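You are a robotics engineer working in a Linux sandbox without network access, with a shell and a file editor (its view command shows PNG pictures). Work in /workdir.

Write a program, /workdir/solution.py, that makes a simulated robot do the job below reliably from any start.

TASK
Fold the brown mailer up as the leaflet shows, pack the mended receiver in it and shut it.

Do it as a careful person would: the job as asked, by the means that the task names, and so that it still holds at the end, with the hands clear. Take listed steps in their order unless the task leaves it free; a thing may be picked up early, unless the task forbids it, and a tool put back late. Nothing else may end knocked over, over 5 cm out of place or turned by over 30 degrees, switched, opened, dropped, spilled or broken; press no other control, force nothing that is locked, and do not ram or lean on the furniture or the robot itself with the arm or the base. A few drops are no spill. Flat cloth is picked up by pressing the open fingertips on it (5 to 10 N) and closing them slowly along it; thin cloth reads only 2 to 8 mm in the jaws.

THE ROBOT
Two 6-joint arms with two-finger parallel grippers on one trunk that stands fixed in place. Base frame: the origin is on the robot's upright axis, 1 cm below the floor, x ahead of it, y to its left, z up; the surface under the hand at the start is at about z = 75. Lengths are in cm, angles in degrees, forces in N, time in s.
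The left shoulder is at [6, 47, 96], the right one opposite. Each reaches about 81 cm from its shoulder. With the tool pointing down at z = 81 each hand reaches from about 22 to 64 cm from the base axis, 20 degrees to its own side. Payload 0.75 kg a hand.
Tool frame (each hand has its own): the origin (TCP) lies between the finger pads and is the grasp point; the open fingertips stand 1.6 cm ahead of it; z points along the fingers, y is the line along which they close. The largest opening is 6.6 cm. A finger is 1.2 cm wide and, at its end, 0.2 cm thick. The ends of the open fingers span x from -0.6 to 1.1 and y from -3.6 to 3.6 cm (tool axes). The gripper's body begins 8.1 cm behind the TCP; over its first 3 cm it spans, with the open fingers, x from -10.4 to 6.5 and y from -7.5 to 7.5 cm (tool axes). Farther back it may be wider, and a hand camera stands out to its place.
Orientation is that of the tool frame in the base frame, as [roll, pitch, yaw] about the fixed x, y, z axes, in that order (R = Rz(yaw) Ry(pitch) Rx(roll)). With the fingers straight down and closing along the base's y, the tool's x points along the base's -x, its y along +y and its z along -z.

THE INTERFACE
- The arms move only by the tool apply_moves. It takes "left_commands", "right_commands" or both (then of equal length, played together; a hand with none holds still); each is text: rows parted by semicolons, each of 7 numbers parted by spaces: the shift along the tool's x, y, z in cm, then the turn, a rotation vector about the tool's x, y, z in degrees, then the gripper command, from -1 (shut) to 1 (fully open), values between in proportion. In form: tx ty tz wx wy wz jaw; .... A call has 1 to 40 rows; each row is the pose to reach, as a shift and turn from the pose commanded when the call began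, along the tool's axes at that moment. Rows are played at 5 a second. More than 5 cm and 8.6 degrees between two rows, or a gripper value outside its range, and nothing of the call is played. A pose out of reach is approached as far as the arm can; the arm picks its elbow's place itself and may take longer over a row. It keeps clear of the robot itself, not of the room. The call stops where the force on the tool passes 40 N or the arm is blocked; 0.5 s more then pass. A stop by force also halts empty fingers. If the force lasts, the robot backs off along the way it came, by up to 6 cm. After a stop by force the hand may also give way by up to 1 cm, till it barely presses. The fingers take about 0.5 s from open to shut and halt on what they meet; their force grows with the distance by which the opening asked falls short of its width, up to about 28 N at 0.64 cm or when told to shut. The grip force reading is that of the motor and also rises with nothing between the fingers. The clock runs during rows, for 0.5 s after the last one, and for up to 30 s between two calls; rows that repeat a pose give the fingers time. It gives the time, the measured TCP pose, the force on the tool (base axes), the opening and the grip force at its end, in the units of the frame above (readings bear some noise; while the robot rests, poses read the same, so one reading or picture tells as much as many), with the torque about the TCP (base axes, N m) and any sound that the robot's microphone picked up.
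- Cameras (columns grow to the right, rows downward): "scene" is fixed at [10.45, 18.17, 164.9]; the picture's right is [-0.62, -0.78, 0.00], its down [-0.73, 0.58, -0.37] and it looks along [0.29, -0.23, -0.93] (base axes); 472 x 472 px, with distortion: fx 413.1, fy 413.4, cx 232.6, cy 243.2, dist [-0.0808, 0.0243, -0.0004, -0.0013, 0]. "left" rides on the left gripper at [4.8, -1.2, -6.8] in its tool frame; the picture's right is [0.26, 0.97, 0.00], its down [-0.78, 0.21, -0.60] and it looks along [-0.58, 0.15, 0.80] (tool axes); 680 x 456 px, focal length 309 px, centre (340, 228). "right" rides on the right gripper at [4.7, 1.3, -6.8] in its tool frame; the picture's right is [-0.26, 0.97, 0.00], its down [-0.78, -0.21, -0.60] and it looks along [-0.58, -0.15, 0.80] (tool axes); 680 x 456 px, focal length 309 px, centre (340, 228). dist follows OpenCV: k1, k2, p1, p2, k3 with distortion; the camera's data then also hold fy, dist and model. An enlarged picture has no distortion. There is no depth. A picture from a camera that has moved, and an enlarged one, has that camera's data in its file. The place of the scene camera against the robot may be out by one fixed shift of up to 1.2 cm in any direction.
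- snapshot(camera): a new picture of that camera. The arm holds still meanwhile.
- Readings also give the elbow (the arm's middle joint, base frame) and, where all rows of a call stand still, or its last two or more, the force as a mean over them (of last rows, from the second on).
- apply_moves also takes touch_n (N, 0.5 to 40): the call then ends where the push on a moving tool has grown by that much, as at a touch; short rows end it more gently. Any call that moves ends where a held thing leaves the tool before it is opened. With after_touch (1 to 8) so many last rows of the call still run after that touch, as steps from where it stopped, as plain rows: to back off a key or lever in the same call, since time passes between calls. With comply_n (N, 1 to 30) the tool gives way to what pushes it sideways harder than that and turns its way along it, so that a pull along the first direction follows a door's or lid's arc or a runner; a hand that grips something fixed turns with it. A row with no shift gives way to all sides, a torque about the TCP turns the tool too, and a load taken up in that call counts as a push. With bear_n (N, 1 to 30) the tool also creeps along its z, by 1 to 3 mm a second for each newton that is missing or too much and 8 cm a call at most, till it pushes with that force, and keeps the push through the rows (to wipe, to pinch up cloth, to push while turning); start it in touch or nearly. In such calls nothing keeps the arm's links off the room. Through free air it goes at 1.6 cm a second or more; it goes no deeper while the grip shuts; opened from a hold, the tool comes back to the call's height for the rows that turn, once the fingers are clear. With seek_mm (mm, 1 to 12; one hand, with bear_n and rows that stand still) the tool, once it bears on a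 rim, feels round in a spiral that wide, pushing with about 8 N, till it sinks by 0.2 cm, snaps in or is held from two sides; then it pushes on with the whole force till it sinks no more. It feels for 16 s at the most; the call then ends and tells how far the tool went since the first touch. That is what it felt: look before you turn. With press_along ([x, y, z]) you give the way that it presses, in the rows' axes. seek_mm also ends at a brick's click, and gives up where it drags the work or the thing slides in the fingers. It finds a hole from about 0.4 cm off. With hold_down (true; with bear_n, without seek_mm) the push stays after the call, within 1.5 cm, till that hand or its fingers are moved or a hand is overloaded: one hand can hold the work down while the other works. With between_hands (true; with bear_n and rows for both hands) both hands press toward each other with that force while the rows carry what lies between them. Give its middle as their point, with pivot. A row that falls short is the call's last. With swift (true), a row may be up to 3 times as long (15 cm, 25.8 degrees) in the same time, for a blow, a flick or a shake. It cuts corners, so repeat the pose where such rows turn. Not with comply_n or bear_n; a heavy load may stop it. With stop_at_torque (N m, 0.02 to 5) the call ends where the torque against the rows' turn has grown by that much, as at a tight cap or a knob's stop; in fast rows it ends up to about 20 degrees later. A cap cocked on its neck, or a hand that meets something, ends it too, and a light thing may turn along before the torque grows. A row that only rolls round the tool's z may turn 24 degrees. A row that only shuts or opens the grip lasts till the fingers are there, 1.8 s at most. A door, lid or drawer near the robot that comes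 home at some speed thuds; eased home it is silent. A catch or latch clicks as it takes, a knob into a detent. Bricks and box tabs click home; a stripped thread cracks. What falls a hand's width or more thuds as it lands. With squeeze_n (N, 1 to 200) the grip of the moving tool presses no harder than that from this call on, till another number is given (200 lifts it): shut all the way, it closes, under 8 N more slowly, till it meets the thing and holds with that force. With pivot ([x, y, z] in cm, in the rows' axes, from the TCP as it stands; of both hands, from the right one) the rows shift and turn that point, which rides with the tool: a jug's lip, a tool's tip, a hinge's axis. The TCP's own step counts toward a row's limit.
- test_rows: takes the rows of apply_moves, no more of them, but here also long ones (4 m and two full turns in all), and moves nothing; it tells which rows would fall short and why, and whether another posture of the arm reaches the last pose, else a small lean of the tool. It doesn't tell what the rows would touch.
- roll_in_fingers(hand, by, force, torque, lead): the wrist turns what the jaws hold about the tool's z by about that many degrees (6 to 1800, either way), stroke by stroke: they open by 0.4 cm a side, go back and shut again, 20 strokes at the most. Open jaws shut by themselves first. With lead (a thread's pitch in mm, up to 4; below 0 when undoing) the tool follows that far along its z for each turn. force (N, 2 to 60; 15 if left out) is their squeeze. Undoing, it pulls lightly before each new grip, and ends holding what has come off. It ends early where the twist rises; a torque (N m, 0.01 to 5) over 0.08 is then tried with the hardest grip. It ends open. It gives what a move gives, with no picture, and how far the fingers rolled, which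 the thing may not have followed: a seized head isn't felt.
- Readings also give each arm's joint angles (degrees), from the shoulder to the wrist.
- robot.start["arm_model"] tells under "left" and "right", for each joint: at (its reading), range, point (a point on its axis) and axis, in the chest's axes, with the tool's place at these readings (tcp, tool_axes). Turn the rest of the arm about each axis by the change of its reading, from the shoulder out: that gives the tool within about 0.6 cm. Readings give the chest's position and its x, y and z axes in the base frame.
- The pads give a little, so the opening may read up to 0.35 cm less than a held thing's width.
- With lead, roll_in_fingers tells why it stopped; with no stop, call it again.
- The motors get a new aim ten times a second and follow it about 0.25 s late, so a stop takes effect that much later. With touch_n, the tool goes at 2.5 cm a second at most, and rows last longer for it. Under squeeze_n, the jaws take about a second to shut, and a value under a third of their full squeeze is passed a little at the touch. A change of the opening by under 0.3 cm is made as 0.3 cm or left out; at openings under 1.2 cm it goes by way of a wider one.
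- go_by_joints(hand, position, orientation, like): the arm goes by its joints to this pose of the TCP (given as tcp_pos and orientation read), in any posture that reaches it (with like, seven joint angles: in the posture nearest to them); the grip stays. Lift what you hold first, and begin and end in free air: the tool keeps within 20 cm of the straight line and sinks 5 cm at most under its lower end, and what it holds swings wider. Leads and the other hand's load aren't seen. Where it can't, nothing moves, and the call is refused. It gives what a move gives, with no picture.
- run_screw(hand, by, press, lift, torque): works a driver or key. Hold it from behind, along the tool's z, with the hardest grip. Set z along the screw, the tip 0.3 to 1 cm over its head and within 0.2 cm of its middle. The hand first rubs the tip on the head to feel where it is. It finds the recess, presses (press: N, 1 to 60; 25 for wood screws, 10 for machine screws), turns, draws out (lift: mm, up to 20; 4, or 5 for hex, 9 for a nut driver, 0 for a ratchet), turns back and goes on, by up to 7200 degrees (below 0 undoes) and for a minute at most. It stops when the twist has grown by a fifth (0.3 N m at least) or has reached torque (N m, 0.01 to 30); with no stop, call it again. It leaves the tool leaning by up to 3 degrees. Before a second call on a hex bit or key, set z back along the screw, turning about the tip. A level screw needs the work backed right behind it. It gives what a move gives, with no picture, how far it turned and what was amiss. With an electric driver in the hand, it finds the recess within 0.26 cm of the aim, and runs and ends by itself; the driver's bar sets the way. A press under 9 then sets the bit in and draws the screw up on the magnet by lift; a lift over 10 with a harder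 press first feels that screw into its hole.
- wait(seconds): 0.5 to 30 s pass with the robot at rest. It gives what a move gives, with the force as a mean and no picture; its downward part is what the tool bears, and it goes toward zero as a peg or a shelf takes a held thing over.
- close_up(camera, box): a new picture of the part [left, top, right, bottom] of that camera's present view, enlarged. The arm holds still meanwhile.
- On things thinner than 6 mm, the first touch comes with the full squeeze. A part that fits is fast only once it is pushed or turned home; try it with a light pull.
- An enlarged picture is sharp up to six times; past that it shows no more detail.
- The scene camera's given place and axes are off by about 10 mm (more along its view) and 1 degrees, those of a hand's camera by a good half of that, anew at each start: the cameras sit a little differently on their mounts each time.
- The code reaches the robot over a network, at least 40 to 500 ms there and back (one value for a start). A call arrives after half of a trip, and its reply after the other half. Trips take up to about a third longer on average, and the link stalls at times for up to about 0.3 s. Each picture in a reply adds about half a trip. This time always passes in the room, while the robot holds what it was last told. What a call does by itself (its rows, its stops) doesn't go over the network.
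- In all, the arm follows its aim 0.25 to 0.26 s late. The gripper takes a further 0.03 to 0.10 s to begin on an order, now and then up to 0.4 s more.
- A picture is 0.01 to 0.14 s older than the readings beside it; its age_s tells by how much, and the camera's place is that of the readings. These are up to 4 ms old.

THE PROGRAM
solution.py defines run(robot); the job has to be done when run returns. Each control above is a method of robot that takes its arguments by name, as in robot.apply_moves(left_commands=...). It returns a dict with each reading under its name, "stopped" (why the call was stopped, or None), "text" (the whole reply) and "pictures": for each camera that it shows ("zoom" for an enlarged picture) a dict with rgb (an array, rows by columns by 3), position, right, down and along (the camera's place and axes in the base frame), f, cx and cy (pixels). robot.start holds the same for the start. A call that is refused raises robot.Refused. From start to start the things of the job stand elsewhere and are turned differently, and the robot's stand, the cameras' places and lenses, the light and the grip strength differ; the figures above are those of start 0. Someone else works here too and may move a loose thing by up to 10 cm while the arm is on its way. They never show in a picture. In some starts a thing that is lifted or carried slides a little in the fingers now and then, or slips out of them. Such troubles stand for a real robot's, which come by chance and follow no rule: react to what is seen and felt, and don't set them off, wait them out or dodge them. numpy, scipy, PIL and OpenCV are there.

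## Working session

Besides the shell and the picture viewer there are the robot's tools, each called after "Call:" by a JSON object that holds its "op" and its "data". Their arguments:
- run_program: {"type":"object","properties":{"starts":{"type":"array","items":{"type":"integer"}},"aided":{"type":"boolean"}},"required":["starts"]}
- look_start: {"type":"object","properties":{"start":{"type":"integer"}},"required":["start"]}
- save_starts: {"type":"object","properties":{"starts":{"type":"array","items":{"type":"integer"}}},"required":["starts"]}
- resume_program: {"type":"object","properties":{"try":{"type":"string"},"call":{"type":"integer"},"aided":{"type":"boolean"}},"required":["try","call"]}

Start 0 reads:
clock: 0.0
left_tcp_pos: [35.45, 21.99, 103.83]
left_orientation: [179.6, -0.7, 179.8]
left_contact_force: [0.0, -0.1, -0.9]
left_torque: [0.0, 0.0, 0.03]
left_finger_gap: 6.59
left_grip_force: 0.0
left_joint angles: [40.2, 5.7, 0.0, 87.0, 0.2, 88.0, 40.0]
left_elbow: [12.79, 41.22, 125.31]
right_tcp_pos: [33.78, -9.96, 103.74]
right_orientation: [-179.2, -0.5, -179.8]
right_contact_force: [0.6, -0.3, 0.0]
right_torque: [0.0, 0.02, 0.0]
right_finger_gap: 6.59
right_grip_force: 0.1
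right_joint angles: [53.2, 21.9, 0.0, 64.1, -0.1, 95.0, 52.9]
right_elbow: [16.01, -33.59, 121.61]
chest position: [-0.0, 0.01, 96.0]
chest axes: [[1.0, -0.0005, 0.0], [0.0005, 1.0, 0.0], [0.0, 0.0, 1.0]]
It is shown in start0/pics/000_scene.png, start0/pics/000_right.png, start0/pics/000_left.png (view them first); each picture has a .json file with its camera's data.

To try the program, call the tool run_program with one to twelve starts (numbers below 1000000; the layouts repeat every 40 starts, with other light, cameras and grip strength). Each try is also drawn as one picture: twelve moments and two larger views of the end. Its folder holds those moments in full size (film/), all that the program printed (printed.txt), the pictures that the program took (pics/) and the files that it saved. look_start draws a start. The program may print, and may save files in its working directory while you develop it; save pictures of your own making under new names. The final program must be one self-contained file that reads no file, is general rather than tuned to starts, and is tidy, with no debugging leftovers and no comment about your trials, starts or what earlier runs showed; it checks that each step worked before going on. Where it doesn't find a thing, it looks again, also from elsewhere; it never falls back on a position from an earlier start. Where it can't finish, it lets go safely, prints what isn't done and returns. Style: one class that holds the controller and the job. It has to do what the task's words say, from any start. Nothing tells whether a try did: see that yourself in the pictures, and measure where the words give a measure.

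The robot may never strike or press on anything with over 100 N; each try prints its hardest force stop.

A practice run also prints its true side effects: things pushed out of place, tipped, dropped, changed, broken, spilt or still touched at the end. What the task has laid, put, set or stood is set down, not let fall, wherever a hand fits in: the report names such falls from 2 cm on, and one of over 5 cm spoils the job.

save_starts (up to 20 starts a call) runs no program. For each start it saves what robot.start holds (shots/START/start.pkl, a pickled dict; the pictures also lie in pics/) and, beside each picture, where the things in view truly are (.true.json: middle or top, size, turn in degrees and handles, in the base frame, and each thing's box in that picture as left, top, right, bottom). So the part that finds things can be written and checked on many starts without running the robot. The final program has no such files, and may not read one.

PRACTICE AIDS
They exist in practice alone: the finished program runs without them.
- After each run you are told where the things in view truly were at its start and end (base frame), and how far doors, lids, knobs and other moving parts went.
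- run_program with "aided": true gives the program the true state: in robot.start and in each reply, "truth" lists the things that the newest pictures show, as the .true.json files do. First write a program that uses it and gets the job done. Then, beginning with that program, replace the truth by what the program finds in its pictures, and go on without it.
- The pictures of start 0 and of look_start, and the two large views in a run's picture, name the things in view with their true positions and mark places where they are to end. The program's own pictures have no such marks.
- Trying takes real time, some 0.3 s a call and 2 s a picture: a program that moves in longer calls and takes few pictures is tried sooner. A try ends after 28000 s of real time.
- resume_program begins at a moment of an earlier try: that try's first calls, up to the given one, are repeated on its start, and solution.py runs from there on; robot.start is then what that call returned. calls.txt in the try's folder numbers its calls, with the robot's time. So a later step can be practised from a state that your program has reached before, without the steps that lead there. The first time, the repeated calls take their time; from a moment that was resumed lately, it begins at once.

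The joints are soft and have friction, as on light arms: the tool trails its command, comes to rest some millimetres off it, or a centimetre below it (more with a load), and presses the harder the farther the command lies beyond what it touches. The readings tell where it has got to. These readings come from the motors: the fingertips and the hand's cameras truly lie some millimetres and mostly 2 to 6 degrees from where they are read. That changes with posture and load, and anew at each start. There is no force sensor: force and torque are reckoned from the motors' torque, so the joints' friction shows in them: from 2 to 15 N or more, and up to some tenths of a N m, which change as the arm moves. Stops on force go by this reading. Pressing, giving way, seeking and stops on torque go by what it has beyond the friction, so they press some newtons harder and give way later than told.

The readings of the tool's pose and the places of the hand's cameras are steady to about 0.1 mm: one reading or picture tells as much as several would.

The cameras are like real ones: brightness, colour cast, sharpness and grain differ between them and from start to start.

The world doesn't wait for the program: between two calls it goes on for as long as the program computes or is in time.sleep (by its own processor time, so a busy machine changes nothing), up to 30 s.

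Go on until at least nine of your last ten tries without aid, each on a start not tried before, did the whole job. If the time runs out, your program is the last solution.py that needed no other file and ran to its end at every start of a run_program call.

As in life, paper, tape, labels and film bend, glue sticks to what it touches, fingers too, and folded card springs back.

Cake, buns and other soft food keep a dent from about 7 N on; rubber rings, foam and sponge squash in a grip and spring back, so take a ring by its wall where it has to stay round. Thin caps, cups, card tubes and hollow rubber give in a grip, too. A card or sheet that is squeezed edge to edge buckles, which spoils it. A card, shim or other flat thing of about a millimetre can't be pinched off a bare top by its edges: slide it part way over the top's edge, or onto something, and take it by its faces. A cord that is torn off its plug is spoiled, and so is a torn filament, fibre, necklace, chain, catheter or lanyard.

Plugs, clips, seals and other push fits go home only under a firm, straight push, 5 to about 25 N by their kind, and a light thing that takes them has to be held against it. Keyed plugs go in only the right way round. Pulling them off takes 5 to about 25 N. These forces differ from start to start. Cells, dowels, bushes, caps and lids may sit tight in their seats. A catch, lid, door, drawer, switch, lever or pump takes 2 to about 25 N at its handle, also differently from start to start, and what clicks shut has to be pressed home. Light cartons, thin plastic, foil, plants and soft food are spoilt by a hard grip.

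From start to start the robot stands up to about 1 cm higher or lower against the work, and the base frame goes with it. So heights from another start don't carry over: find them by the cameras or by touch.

```bash
cd /workdir && ls -laR . | head -50 && cat start0/pics/*.json; nproc; free -g; python3 -V
```

```text
.:
total 16
drwxr-xr-x  4 agent agent 4096 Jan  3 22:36 .
drwxr-xr-x 22 root  root  4096 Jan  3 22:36 ..
drwxr-xr-x  2 agent agent 4096 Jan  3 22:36 pics
drwxr-xr-x  3 agent agent 4096 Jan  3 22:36 start0

./pics:
total 8
drwxr-xr-x 2 agent agent 4096 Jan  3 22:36 .
drwxr-xr-x 4 agent agent 4096 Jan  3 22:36 ..

./start0:
total 12
drwxr-xr-x 3 agent agent 4096 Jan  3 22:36 .
drwxr-xr-x 4 agent agent 4096 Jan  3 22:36 ..
drwxr-xr-x 2 agent agent 4096 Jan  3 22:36 pics

./start0/pics:
total 1196
drwxr-xr-x 2 agent agent   4096 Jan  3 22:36 .
drwxr-xr-x 3 agent agent   4096 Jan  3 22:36 ..
-rw-r--r-- 1 agent agent    196 Jan  1  1970 000_left.json
-rw-r--r-- 1 agent agent 421610 Jan  1  1970 000_left.png
-rw-r--r-- 1 agent agent    198 Jan  1  1970 000_right.json
-rw-r--r-- 1 agent agent 462080 Jan  1  1970 000_right.png
-rw-r--r-- 1 agent agent    275 Jan  1  1970 000_scene.json
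-rw-r--r-- 1 agent agent 318963 Jan  1  1970 000_scene.png
{"position": [30.75, 20.65, 110.65], "right": [-0.2525, 0.9676, 0.0088], "down": [0.7836, 0.1991, 0.5885], "along": [0.5677, 0.1554, -0.8084], "f": 308.8, "cx": 340.0, "cy": 228.0, "age_s": 0.037}{"position": [29.06, -8.65, 110.55], "right": [0.2528, 0.9673, -0.0165], "down": [0.7819, -0.1943, 0.5923], "along": [0.5698, -0.1627, -0.8055], "f": 308.8, "cx": 340.0, "cy": 228.0, "age_s": 0.026}{"position": [10.45, 18.17, 164.9], "right": [-0.6223, -0.7828, 0.0], "down": [-0.726, 0.5772, -0.3738], "along": [0.2926, -0.2326, -0.9275], "f": 413.1, "cx": 232.6, "cy": 243.2, "fy": 413.4, "dist": [-0.0808, 0.0243, -0.0004, -0.0013, 0], "model": "radial", "age_s": 0.037}2
               total        used        free      shared  buff/cache   available
Mem:               3           0           3           0           0           3
Swap:              0           0           0
Python 3.13.15
```

View /workdir/start0/pics/000_scene.png

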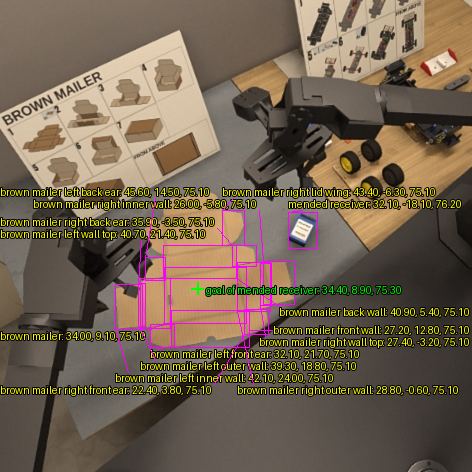

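View /workdir/start0/pics/000_right.png

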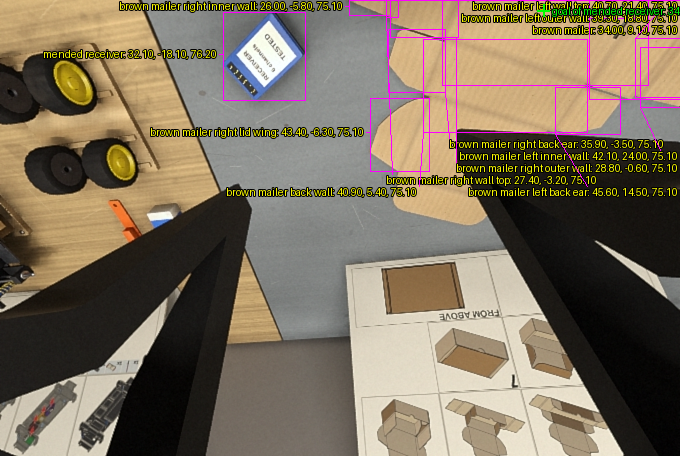

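View /workdir/start0/pics/000_left.png

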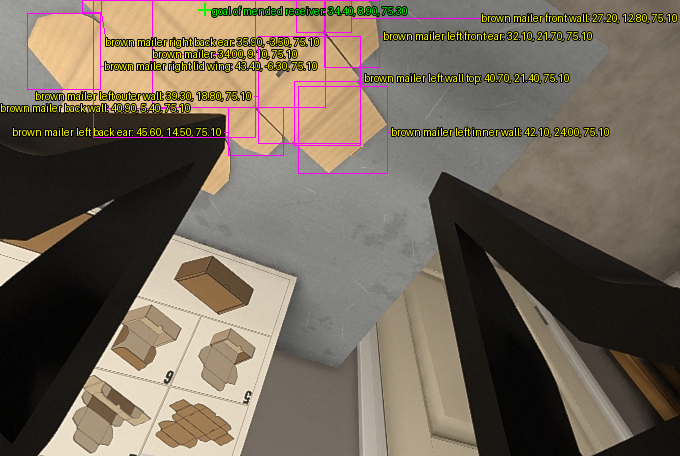

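Call:
{"op": "save_starts", "data": {"starts": [0,1,2,3,4,5,6,7,8,9,10,11,12,13,14,15,16,17,18,19]}}

```text
shots/0: start.pkl, pics/000_scene.true.json, pics/000_right.true.json, pics/000_left.true.json
shots/1: start.pkl, pics/000_scene.true.json, pics/000_right.true.json, pics/000_left.true.json
shots/2: start.pkl, pics/000_scene.true.json, pics/000_right.true.json, pics/000_left.true.json
shots/3: start.pkl, pics/000_scene.true.json, pics/000_right.true.json, pics/000_left.true.json
shots/4: start.pkl, pics/000_scene.true.json, pics/000_right.true.json, pics/000_left.true.json
shots/5: start.pkl, pics/000_scene.true.json, pics/000_right.true.json, pics/000_left.true.json
shots/6: start.pkl, pics/000_scene.true.json, pics/000_right.true.json, pics/000_left.true.json
shots/7: start.pkl, pics/000_scene.true.json, pics/000_right.true.json, pics/000_left.true.json
shots/8: start.pkl, pics/000_scene.true.json, pics/000_right.true.json, pics/000_left.true.json
shots/9: start.pkl, pics/000_scene.true.json, pics/000_right.true.json, pics/000_left.true.json
shots/10: start.pkl, pics/000_scene.true.json, pics/000_right.true.json, pics/000_left.true.json
shots/11: start.pkl, pics/000_scene.true.json, pics/000_right.true.json, pics/000_left.true.json
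shots/12: start.pkl, pics/000_scene.true.json, pics/000_right.true.json, pics/000_left.true.json
shots/13: start.pkl, pics/000_scene.true.json, pics/000_right.true.json, pics/000_left.true.json
shots/14: start.pkl, pics/000_scene.true.json, pics/000_right.true.json, pics/000_left.true.json
shots/15: start.pkl, pics/000_scene.true.json, pics/000_right.true.json, pics/000_left.true.json
shots/16: start.pkl, pics/000_scene.true.json, pics/000_right.true.json, pics/000_left.true.json
shots/17: start.pkl, pics/000_scene.true.json, pics/000_right.true.json, pics/000_left.true.json
shots/18: start.pkl, pics/000_scene.true.json, pics/000_right.true.json, pics/000_left.true.json
shots/19: start.pkl, pics/000_scene.true.json, pics/000_right.true.json, pics/000_left.true.json
```

```bash
cd /workdir && ls -R shots | head -40; ls pics | head; python3 -c "
import numpy, scipy, cv2, PIL; print(numpy.__version__, scipy.__version__, cv2.__version__, PIL.__version__)"; pip list 2>/dev/null
```

```text
shots:
0
1
10
11
12
13
14
15
16
17
18
19
2
3
4
5
6
7
8
9

shots/0:
pics
start.pkl

shots/0/pics:
000_left.json
000_left.png
000_left.true.json
000_right.json
000_right.png
000_right.true.json
000_scene.json
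000_scene.png
000_scene.true.json

shots/1:
pics
start.pkl
2.3.5 1.16.1 4.12.0 12.3.0
```

```bash
cd /workdir && cat shots/0/pics/000_scene.true.json; echo; python3 -c "
import pickle
d=pickle.load(open('shots/0/start.pkl','rb'))
for k,v in d.items():
    if k=='pictures':
        for c,p in v.items(): print(c,{kk:(vv if kk!='rgb' else vv.shape) for kk,vv in p.items()})
    else: print(k,':',v)
"
```

```text
{"time_s": 0.0, "things": [{"name": "brown mailer", "centre": [34.0, 9.1, 75.1], "size": [16.6, 10.3, 0.3], "yaw": -118.0, "tilt": 0, "foot_top_z": [75.0, 75.3], "box": [164, 267, 246, 323]}, {"name": "mended receiver", "centre": [32.1, -18.1, 76.2], "size": [4.4, 6.8, 2.4], "yaw": -156.0, "tilt": 0, "foot_top_z": [75.0, 77.4], "box": [288, 212, 317, 248]}, {"name": "brown mailer inside", "top": [34.4, 8.9, 75.3], "size": [12.2, 7.6], "yaw": -118.0}, {"name": "brown mailer left front ear", "centre": [32.1, 21.7, 75.1], "handles": [[33.3, 23.1, 75.1]], "moves": "turns", "axis": [0.88, -0.47, 0.0], "pivot": [30.9, 19.9, 75.1], "now": -0.0, "shut_open": [90.0, 0.0], "box": [150, 324, 174, 347]}, {"name": "brown mailer left outer wall", "centre": [39.3, 18.8, 75.1], "moves": "turns", "axis": [0.88, -0.47, 0.0], "pivot": [38.0, 16.4, 75.1], "now": -0.0, "shut_open": [90.0, 0.0], "box": [140, 278, 170, 328]}, {"name": "brown mailer left wall top", "centre": [40.7, 21.4, 75.1], "moves": "turns", "axis": [0.88, -0.47, 0.0], "pivot": [40.5, 21.1, 75.1], "now": -0.0, "shut_open": [90.0, 0.0], "box": [138, 283, 145, 327]}, {"name": "brown mailer right back ear", "centre": [35.9, -3.5, 75.1], "handles": [[34.8, -4.9, 75.1]], "moves": "turns", "axis": [-0.88, 0.47, 0.0], "pivot": [37.2, -1.7, 75.1], "now": 0.0, "shut_open": [90.0, 0.0], "box": [232, 245, 256, 266]}, {"name": "brown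 mailer left inner wall", "centre": [42.1, 24.0, 75.1], "handles": [[42.9, 25.6, 75.1]], "moves": "turns", "axis": [0.88, -0.47, 0.0], "pivot": [40.8, 21.7, 75.1], "now": -0.0, "shut_open": [90.0, 0.0], "box": [115, 284, 142, 329]}, {"name": "brown mailer right inner wall", "centre": [26.0, -5.8, 75.1], "handles": [[25.1, -7.4, 75.1]], "moves": "turns", "axis": [-0.88, 0.47, 0.0], "pivot": [27.2, -3.5, 75.1], "now": -0.0, "shut_open": [90.0, 0.0], "box": [263, 261, 294, 304]}, {"name": "brown mailer right wall top", "centre": [27.4, -3.2, 75.1], "moves": "turns", "axis": [-0.88, 0.47, 0.0], "pivot": [27.6, -2.9, 75.1], "now": -0.0, "shut_open": [90.0, 0.0], "box": [260, 263, 271, 305]}, {"name": "brown mailer right lid wing", "centre": [43.4, -6.3, 75.1], "handles": [[43.5, -8.3, 75.1]], "moves": "turns", "axis": [-0.88, 0.47, 0.0], "pivot": [44.1, -4.5, 75.1], "now": 0.0, "shut_open": [90.0, 0.0], "box": [222, 210, 244, 245]}, {"name": "brown mailer right outer wall", "centre": [28.8, -0.6, 75.1], "moves": "turns", "axis": [-0.88, 0.47, 0.0], "pivot": [30.1, 1.8, 75.1], "now": -0.0, "shut_open": [90.0, 0.0], "box": [237, 262, 270, 311]}, {"name": "brown mailer front wall", "centre": [27.2, 12.8, 75.1], "moves": "turns", "axis": [0.47, 0.88, 0.0], "pivot": [29.5, 11.6, 75.1], "now": 0.0, "shut_open": [90.0, 0.0], "box": [171, 310, 249, 347]}, {"name": "brown mailer left back ear", "centre": [45.6, 14.5, 75.1], "handles": [[46.1, 16.2, 75.1]], "moves": "turns", "axis": [0.88, -0.47, 0.0], "pivot": [44.8, 12.4, 75.1], "now": 0.0, "shut_open": [90.0, 0.0], "box": [145, 257, 165, 280]}, {"name": "brown mailer back wall", "centre": [40.9, 5.4, 75.1], "moves": "turns", "axis": [-0.47, -0.88, 0.0], "pivot": [38.6, 6.7, 75.1], "now": -0.0, "shut_open": [90.0, 0.0], "box": [163,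 245, 236, 278]}, {"name": "brown mailer right front ear", "centre": [22.4, 3.8, 75.1], "handles": [[22.0, 2.1, 75.1]], "moves": "turns", "axis": [-0.88, 0.47, 0.0], "pivot": [23.3, 5.8, 75.1], "now": -0.0, "shut_open": [90.0, 0.0], "box": [244, 309, 268, 334]}]}
stopped : None
text : clock: 0.0
left_tcp_pos: [35.45, 21.99, 103.83]
left_orientation: [179.6, -0.7, 179.8]
left_contact_force: [0.0, -0.1, -0.9]
left_torque: [0.0, 0.0, 0.03]
left_finger_gap: 6.59
left_grip_force: 0.0
left_joint angles: [40.2, 5.7, 0.0, 87.0, 0.2, 88.0, 40.0]
left_elbow: [12.79, 41.22, 125.31]
right_tcp_pos: [33.78, -9.96, 103.74]
right_orientation: [-179.2, -0.5, -179.8]
right_contact_force: [0.6, -0.3, 0.0]
right_torque: [0.0, 0.02, 0.0]
right_finger_gap: 6.59
right_grip_force: 0.1
right_joint angles: [53.2, 21.9, 0.0, 64.1, -0.1, 95.0, 52.9]
right_elbow: [16.01, -33.59, 121.61]
chest position: [-0.0, 0.01, 96.0]
chest axes: [[1.0, -0.0005, 0.0], [0.0005, 1.0, 0.0], [0.0, 0.0, 1.0]]
clock : 0.0
left_tcp_pos : [35.45, 21.99, 103.83]
left_orientation : [179.6, -0.7, 179.8]
left_contact_force : [0.0, -0.1, -0.9]
left_torque : [0.0, 0.0, 0.03]
left_finger_gap : 6.59
left_grip_force : 0.0
left_joint angles : [40.2, 5.7, 0.0, 87.0, 0.2, 88.0, 40.0]
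left_elbow : [12.79, 41.22, 125.31]
right_tcp_pos : [33.78, -9.96, 103.74]
right_orientation : [-179.2, -0.5, -179.8]
right_contact_force : [0.6, -0.3, 0.0]
right_torque : [0.0, 0.02, 0.0]
right_finger_gap : 6.59
right_grip_force : 0.1
right_joint angles : [53.2, 21.9, 0.0, 64.1, -0.1, 95.0, 52.9]
right_elbow : [16.01, -33.59, 121.61]
chest position : [-0.0, 0.01, 96.0]
chest axes : [[1.0, -0.0005, 0.0], [0.0005, 1.0, 0.0], [0.0, 0.0, 1.0]]
scene {'position': array([ 10.45,  18.17, 164.9 ]), 'right': array([-0.6223, -0.7828,  0.    ]), 'down': array([-0.726 ,  0.5772, -0.3738]), 'along': array([ 0.2926, -0.2326, -0.9275]), 'f': 413.1, 'cx': 232.6, 'cy': 243.2, 'fy': 413.4, 'dist': array([-0.0808,  0.0243, -0.0004, -0.0013,  0.    ]), 'model': 'radial', 'age_s': 0.037, 'rgb': (472, 472, 3)}
right {'position': array([ 29.06,  -8.65, 110.55]), 'right': array([ 0.2528,  0.9673, -0.0165]), 'down': array([ 0.7819, -0.1943,  0.5923]), 'along': array([ 0.5698, -0.1627, -0.8055]), 'f': 308.8, 'cx': 340.0, 'cy': 228.0, 'age_s': 0.026, 'rgb': (456, 680, 3)}
left {'position': array([ 30.75,  20.65, 110.65]), 'right': array([-0.2525,  0.9676,  0.0088]), 'down': array([0.7836, 0.1991, 0.5885]), 'along': array([ 0.5677,  0.1554, -0.8084]), 'f': 308.8, 'cx': 340.0, 'cy': 228.0, 'age_s': 0.037, 'rgb': (456, 680, 3)}
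arm_model : {'left': {'at': [40.23, 5.73, 0.0, 87.03, 0.18, 88.0, 40.03], 'range': [[-175.0, 175.0], [-104.0, 70.0], [0.0, 0.0], [2.0, 178.0], [-175.0, 175.0], [-105.0, 126.0], [-175.0, 175.0]], 'point': [[6.0, 47.0, -4.8], [6.0, 47.0, 0.0], [6.0, 47.0, 0.0], [12.81, 41.24, 29.26], [28.06, 28.34, 28.29], [35.69, 21.89, 27.81], [35.56, 21.95, 17.34]], 'axis': [[0.0, 0.0, -1.0], [0.6459, 0.7635, 0.0], [0.0, 0.0, 0.0], [0.6459, 0.7635, 0.0], [-0.7626, 0.6451, 0.0482], [0.6457, 0.7636, -0.0031], [0.0122, -0.0063, 0.9999]], 'slides': [False, False, False, False, False, False, False], 'tcp': [35.45, 22.01, 7.84], 'tool_axes': [[-0.9999, 0.0025, 0.0114], [0.0025, 1.0, 0.0063], [-0.0114, 0.0063, -0.9999]]}, 'right': {'at': [53.17, 21.91, 0.0, 64.08, -0.06, 94.99, 52.88], 'range': [[-175.0, 175.0], [-104.0, 70.0], [0.0, 0.0], [2.0, 178.0], [-175.0, 175.0], [-105.0, 126.0], [-175.0, 175.0]], 'point': [[6.0, -47.0, -4.81], [6.0, -47.0, 0.0], [6.0, -47.0, 0.0], [16.02, -33.62, 25.61], [27.98, -17.65, 27.01], [33.96, -9.66, 27.71], [33.86, -9.81, 17.24]], 'axis': [[0.0, 0.0, 1.0], [-0.8005, 0.5994, 0.0], [0.0, 0.0, 0.0], [-0.8005, 0.5994, 0.0], [0.5979, 0.7985, 0.07], [-0.8004, 0.5995, -0.001], [-0.0094, -0.0143, -0.9999]], 'slides': [False, False, False, False, False, False, False], 'tcp': [33.78, -9.95, 7.74], 'tool_axes': [[-1.0, -0.0042, 0.0087], [-0.0043, 0.9999, -0.0142], [-0.0086, -0.0143, -0.9999]]}}
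```

Call:
{"op": "save_starts", "data": {"starts": [20,21,22,23,24,25,26,27,28,29,30,31,32,33,34,35,36,37,38,39]}}

```text
shots/20: start.pkl, pics/000_scene.true.json, pics/000_right.true.json, pics/000_left.true.json
shots/21: start.pkl, pics/000_scene.true.json, pics/000_right.true.json, pics/000_left.true.json
shots/22: start.pkl, pics/000_scene.true.json, pics/000_right.true.json, pics/000_left.true.json
shots/23: start.pkl, pics/000_scene.true.json, pics/000_right.true.json, pics/000_left.true.json
shots/24: start.pkl, pics/000_scene.true.json, pics/000_right.true.json, pics/000_left.true.json
shots/25: start.pkl, pics/000_scene.true.json, pics/000_right.true.json, pics/000_left.true.json
shots/26: start.pkl, pics/000_scene.true.json, pics/000_right.true.json, pics/000_left.true.json
shots/27: start.pkl, pics/000_scene.true.json, pics/000_right.true.json, pics/000_left.true.json
shots/28: start.pkl, pics/000_scene.true.json, pics/000_right.true.json, pics/000_left.true.json
shots/29: start.pkl, pics/000_scene.true.json, pics/000_right.true.json, pics/000_left.true.json
shots/30: start.pkl, pics/000_scene.true.json, pics/000_right.true.json, pics/000_left.true.json
shots/31: start.pkl, pics/000_scene.true.json, pics/000_right.true.json, pics/000_left.true.json
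shots/32: start.pkl, pics/000_scene.true.json, pics/000_right.true.json, pics/000_left.true.json
shots/33: start.pkl, pics/000_scene.true.json, pics/000_right.true.json, pics/000_left.true.json
shots/34: start.pkl, pics/000_scene.true.json, pics/000_right.true.json, pics/000_left.true.json
shots/35: start.pkl, pics/000_scene.true.json, pics/000_right.true.json, pics/000_left.true.json
shots/36: start.pkl, pics/000_scene.true.json, pics/000_right.true.json, pics/000_left.true.json
shots/37: start.pkl, pics/000_scene.true.json, pics/000_right.true.json, pics/000_left.true.json
shots/38: start.pkl, pics/000_scene.true.json, pics/000_right.true.json, pics/000_left.true.json
shots/39: start.pkl, pics/000_scene.true.json, pics/000_right.true.json, pics/000_left.true.json
```

```bash
cd /workdir && mkdir -p tmp && cat > tmp/summ.py <<'E'
import json,pickle,numpy as np
from PIL import Image
for s in range(40):
    T={}
    for c in ['scene','left','right']:
        for t in json.load(open(f'shots/{s}/pics/000_{c}.true.json'))['things']: T[t['name']]=t
    m=T.get('brown mailer'); r=T.get('mended receiver')
    d=pickle.load(open(f'shots/{s}/start.pkl','rb'))
    print(s, m and (m['centre'],m['size'],m['yaw']), r and (r['centre'],r['size'],r['yaw']), T['brown mailer inside']['size'], [k for k in T if not k.startswith('brown mailer') and k!='mended receiver'], d['pictures']['scene']['position'], d['left_tcp_pos'],d['right_tcp_pos'])
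for k in range(0,40,12):
    ims=[np.array(Image.open(f'shots/{s}/pics/000_scene.png').convert('RGB')) for s in range(k,min(40,k+12))]
    while len(ims)<12: ims.append(ims[0]*0)
    print([i.shape for i in ims])
    Image.fromarray(np.vstack([np.hstack(ims[i:i+4]) for i in (0,4,8)])).save(f'tmp/m{k}.png')
E
python3 tmp/summ.py
```

```text
0 ([34.0, 9.1, 75.1], [16.6, 10.3, 0.3], -118.0) ([32.1, -18.1, 76.2], [4.4, 6.8, 2.4], -156.0) [12.2, 7.6] [] [ 10.45  18.17 164.9 ] [35.45, 21.99, 103.83] [33.78, -9.96, 103.74]
1 ([32.6, 17.2, 73.9], [16.6, 10.3, 0.3], -103.0) ([38.2, -9.8, 75.0], [4.4, 6.8, 2.4], -24.0) [12.2, 7.6] [] [  3.93   4.26 198.53] [38.37, 30.82, 100.83] [34.59, -6.02, 97.37]
2 ([37.4, 8.4, 74.5], [16.6, 10.3, 0.3], -57.0) ([48.1, -15.7, 75.5], [4.4, 6.8, 2.4], 80.0) [12.2, 7.6] [] [ 17.37 -16.42 159.99] [35.36, 22.1, 105.42] [33.95, -9.19, 102.28]
3 ([39.1, 11.0, 75.0], [16.6, 10.3, 0.3], -74.0) ([46.9, -15.1, 76.1], [4.4, 6.8, 2.4], -118.0) [12.2, 7.6] [] [ 28.72 -54.09 138.77] [34.85, 22.97, 98.73] [27.76, -7.93, 105.11]
4 ([29.5, 3.2, 73.7], [16.6, 10.3, 0.3], -70.0) ([50.2, -10.5, 74.8], [4.4, 6.8, 2.4], 65.0) [12.2, 7.6] ['racing wheel'] [  2.15   1.18 165.74] [33.35, 11.48, 103.71] [36.98, -19.23, 99.3]
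5 ([28.0, 12.3, 73.2], [16.6, 10.3, 0.3], -106.0) ([29.2, -19.1, 74.2], [4.4, 6.8, 2.4], -109.0) [12.2, 7.6] ['leaflet', 'racing wheel'] [  1.46  -2.18 169.58] [43.89, 27.62, 99.64] [33.35, -11.37, 101.23]
6 ([29.4, 13.6, 74.7], [16.6, 10.3, 0.3], -82.0) ([31.1, -17.2, 75.7], [4.4, 6.8, 2.4], -53.0) [12.2, 7.6] [] [ 12.19   5.84 169.4 ] [43.31, 29.22, 101.3] [28.44, -4.96, 106.55]
7 ([29.5, 12.1, 75.0], [16.6, 10.3, 0.3], -104.0) ([39.2, -11.0, 76.1], [4.4, 6.8, 2.4], 130.0) [12.2, 7.6] [] [ -1.46   1.28 198.95] [34.48, 23.5, 100.42] [33.97, -9.05, 99.97]
8 ([38.7, 21.7, 73.4], [16.6, 10.3, 0.3], -102.0) ([48.6, -2.5, 74.5], [4.4, 6.8, 2.4], -32.0) [12.2, 7.6] ['car chassis', 'finned controller', 'car motor', 'small receiver', 'front bumper', 'racing wheel', 'steering servo'] [  9.2  -22.04 180.38] [38.82, 42.7, 96.33] [39.35, -60.64, 92.63]
9 ([29.9, 19.7, 73.8], [16.6, 10.3, 0.3], -97.0) ([33.9, -11.2, 74.9], [4.4, 6.8, 2.4], 122.0) [12.2, 7.6] [] [  8.19  18.69 165.3 ] [42.99, 35.62, 96.34] [28.72, -2.49, 104.91]
10 ([37.2, 10.1, 73.3], [16.6, 10.3, 0.3], -122.0) ([34.7, -16.6, 74.3], [4.4, 6.8, 2.4], -38.0) [12.2, 7.6] ['racing wheel'] [ -5.94   5.16 194.42] [36.68, 19.87, 97.96] [32.94, -12.45, 99.69]
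11 ([37.6, 13.6, 73.5], [16.6, 10.3, 0.3], -102.0) ([31.7, -14.0, 74.5], [4.4, 6.8, 2.4], 98.0) [12.2, 7.6] ['racing wheel'] [ 18.85 -11.69 164.96] [34.32, 23.76, 101.06] [39.81, -11.88, 95.98]
12 ([31.8, 9.4, 74.8], [16.6, 10.3, 0.3], -74.0) ([48.7, -4.2, 75.9], [4.4, 6.8, 2.4], -76.0) [12.2, 7.6] ['racing wheel'] [ 12.02  -4.41 166.72] [37.84, 24.91, 99.81] [33.82, -9.66, 97.49]
13 ([38.2, 5.8, 74.7], [16.6, 10.3, 0.3], -82.0) ([49.0, -18.2, 75.7], [4.4, 6.8, 2.4], -140.0) [12.2, 7.6] [] [ 12.66 -28.91 195.26] [31.94, 15.0, 103.48] [32.3, -14.24, 99.42]
14 ([30.8, 15.1, 73.6], [16.6, 10.3, 0.3], -91.0) ([40.1, -16.4, 74.6], [4.4, 6.8, 2.4], -59.0) [12.2, 7.6] [] [ 19.95  15.51 170.  ] [36.75, 28.29, 103.19] [34.96, -4.29, 100.35]
15 ([38.1, 10.3, 75.1], [16.6, 10.3, 0.3], -113.0) ([52.2, -14.5, 76.1], [4.4, 6.8, 2.4], -25.0) [12.2, 7.6] ['racing wheel'] [ 25.16 -22.28 166.  ] [26.41, 11.79, 107.14] [26.58, -11.14, 107.91]
16 ([30.9, -7.1, 75.1], [16.6, 10.3, 0.3], -116.0) ([35.5, -32.7, 76.2], [4.4, 6.8, 2.4], 63.0) [12.2, 7.6] ['racing wheel'] [-46.08 -92.21 206.6 ] [35.14, 0.15, 95.28] [36.25, -42.55, 106.94]
17 ([37.3, 1.1, 73.2], [16.6, 10.3, 0.3], -65.0) ([35.2, -26.5, 74.2], [4.4, 6.8, 2.4], 86.0) [12.2, 7.6] ['racing wheel'] [ 16.59 -18.26 165.99] [33.82, 9.82, 100.48] [38.4, -24.44, 106.03]
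18 ([26.7, 5.7, 74.6], [16.6, 10.3, 0.3], -82.0) ([33.2, -16.9, 75.7], [4.4, 6.8, 2.4], 178.0) [12.2, 7.6] [] [ 12.34   0.48 170.65] [39.27, 13.74, 97.37] [39.05, -14.48, 97.06]
19 ([38.1, 8.8, 73.6], [16.6, 10.3, 0.3], -98.0) ([50.4, -17.2, 74.6], [4.4, 6.8, 2.4], 173.0) [12.2, 7.6] [] [ 29.42 -23.02 161.62] [38.87, 14.78, 96.37] [31.88, -14.95, 106.06]
20 ([40.0, 8.9, 73.7], [16.6, 10.3, 0.3], -82.0) ([56.8, -17.7, 74.7], [4.4, 6.8, 2.4], 123.0) [12.2, 7.6] ['racing wheel'] [ 25.83  -4.04 167.69] [37.07, 19.19, 100.09] [33.33, -11.21, 97.9]
21 ([37.2, 6.4, 74.3], [16.6, 10.3, 0.3], -95.0) ([53.9, -18.9, 75.3], [4.4, 6.8, 2.4], -1.0) [12.2, 7.6] [] [ 10.98 -11.82 163.17] [32.93, 12.64, 102.31] [27.24, -9.36, 106.57]
22 ([29.6, -5.8, 75.1], [16.6, 10.3, 0.3], -72.0) ([43.2, -19.3, 76.2], [4.4, 6.8, 2.4], -158.0) [12.2, 7.6] [] [ 13.7   -6.12 168.14] [35.13, 1.68, 98.61] [34.93, -22.92, 105.93]
23 ([30.8, 9.4, 74.2], [16.6, 10.3, 0.3], -84.0) ([51.8, -12.4, 75.3], [4.4, 6.8, 2.4], 33.0) [12.2, 7.6] [] [-1.3000e-01 -2.3900e+01  1.9541e+02] [38.43, 22.18, 101.22] [28.17, -5.95, 106.92]
24 ([28.6, 14.4, 74.6], [16.6, 10.3, 0.3], -60.0) ([45.1, -18.4, 75.7], [4.4, 6.8, 2.4], 67.0) [12.2, 7.6] [] [-23.09 -68.2  218.49] [30.99, 16.97, 106.49] [34.28, -8.09, 102.21]
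25 ([29.3, 10.8, 73.9], [16.6, 10.3, 0.3], -73.0) ([37.9, -12.6, 74.9], [4.4, 6.8, 2.4], 56.0) [12.2, 7.6] [] [ 12.9   33.81 162.9 ] [45.33, 33.71, 96.39] [28.19, -6.06, 106.96]
26 ([32.3, -4.9, 74.7], [16.6, 10.3, 0.3], -94.0) ([53.8, -21.6, 75.8], [4.4, 6.8, 2.4], -122.0) [12.2, 7.6] ['racing wheel'] [ 21.78  76.71 169.94] [28.62, 2.6, 104.43] [38.53, -26.98, 102.46]
27 ([31.2, 7.4, 74.5], [16.6, 10.3, 0.3], -76.0) ([43.7, -12.5, 75.6], [4.4, 6.8, 2.4], 113.0) [12.2, 7.6] [] [ 25.3   15.24 173.29] [43.39, 26.08, 99.3] [26.83, -10.71, 106.33]
28 ([38.3, 4.7, 73.9], [16.6, 10.3, 0.3], -106.0) ([51.2, -25.3, 75.0], [4.4, 6.8, 2.4], 62.0) [12.2, 7.6] [] [  9.7  -37.63 153.86] [33.53, 10.92, 98.49] [38.27, -16.4, 97.33]
29 ([32.8, 12.0, 73.5], [16.6, 10.3, 0.3], -85.0) ([42.9, -7.6, 74.5], [4.4, 6.8, 2.4], -123.0) [12.2, 7.6] [] [  8.06   6.   166.64] [45.74, 30.48, 98.65] [34.92, -4.5, 98.35]
30 ([38.2, 13.9, 73.5], [16.6, 10.3, 0.3], -116.0) ([41.8, -16.3, 74.5], [4.4, 6.8, 2.4], -172.0) [12.2, 7.6] [] [ 18.69   2.43 164.27] [37.12, 19.05, 99.31] [33.79, -9.81, 102.2]
31 ([33.9, 15.2, 73.3], [16.6, 10.3, 0.3], -105.0) ([45.6, -10.4, 74.3], [4.4, 6.8, 2.4], 73.0) [12.2, 7.6] [] [  7.84   2.86 162.91] [35.05, 22.73, 106.46] [34.44, -7.3, 96.8]
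32 ([36.5, 15.4, 74.3], [16.6, 10.3, 0.3], -65.0) ([37.5, -19.5, 75.4], [4.4, 6.8, 2.4], 55.0) [12.2, 7.6] [] [ 22.87  -1.75 169.31] [36.63, 19.97, 102.52] [34.81, -5.2, 99.68]
33 ([30.0, 5.4, 73.9], [16.6, 10.3, 0.3], -77.0) ([51.8, -7.6, 75.0], [4.4, 6.8, 2.4], -150.0) [12.2, 7.6] [] [ 27.38  -9.95 169.41] [31.5, 16.0, 105.09] [32.15, -14.53, 101.96]
34 ([34.2, 18.7, 74.0], [16.6, 10.3, 0.3], -91.0) ([46.3, -6.1, 75.1], [4.4, 6.8, 2.4], -15.0) [12.2, 7.6] [] [ 10.51  24.56 162.01] [36.54, 37.08, 105.5] [28.82, -0.22, 105.29]
35 ([30.4, 10.5, 75.0], [16.6, 10.3, 0.3], -104.0) ([43.8, -16.4, 76.1], [4.4, 6.8, 2.4], 59.0) [12.2, 7.6] [] [ 16.81  -8.73 165.78] [38.33, 26.74, 97.49] [34.36, -7.27, 97.67]
36 ([33.0, -4.8, 73.6], [16.6, 10.3, 0.3], -61.0) ([31.1, -33.4, 74.6], [4.4, 6.8, 2.4], 8.0) [12.2, 7.6] ['racing wheel', 'wheel board', 'car battery'] [ 19.9  -17.37 171.85] [28.79, 0.21, 104.72] [33.51, -35.1, 96.79]
37 ([36.2, 15.5, 73.4], [16.6, 10.3, 0.3], -114.0) ([43.6, -10.4, 74.4], [4.4, 6.8, 2.4], 179.0) [12.2, 7.6] [] [ 20.97  15.6  164.9 ] [38.73, 30.87, 100.07] [27.85, -7.35, 104.16]
38 ([29.7, 4.7, 73.6], [16.6, 10.3, 0.3], -62.0) ([53.3, -17.3, 74.7], [4.4, 6.8, 2.4], -106.0) [12.2, 7.6] [] [ 20.33 -22.96 163.76] [32.08, 14.75, 100.87] [32.59, -13.38, 100.8]
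39 ([35.4, 12.8, 74.1], [16.6, 10.3, 0.3], -62.0) ([31.5, -17.2, 75.2], [4.4, 6.8, 2.4], 46.0) [12.2, 7.6] [] [ 14.67 -13.25 166.66] [36.86, 19.56, 99.81] [33.17, -11.85, 98.2]
[(472, 472, 3), (472, 472, 3), (472, 472, 3), (472, 472, 3), (472, 472, 3), (472, 472, 3), (472, 472, 3), (472, 472, 3), (472, 472, 3), (472, 472, 3), (472, 472, 3), (472, 472, 3)]
[(472, 472, 3), (472, 472, 3), (472, 472, 3), (472, 472, 3), (472, 472, 3), (472, 472, 3), (472, 472, 3), (472, 472, 3), (472, 472, 3), (472, 472, 3), (472, 472, 3), (472, 472, 3)]
[(472, 472, 3), (472, 472, 3), (472, 472, 3), (472, 472, 3), (472, 472, 3), (472, 472, 3), (472, 472, 3), (472, 472, 3), (472, 472, 3), (472, 472, 3), (472, 472, 3), (472, 472, 3)]
[(472, 472, 3), (472, 472, 3), (472, 472, 3), (472, 472, 3), (472, 472, 3), (472, 472, 3), (472, 472, 3), (472, 472, 3), (472, 472, 3), (472, 472, 3), (472, 472, 3), (472, 472, 3)]
```

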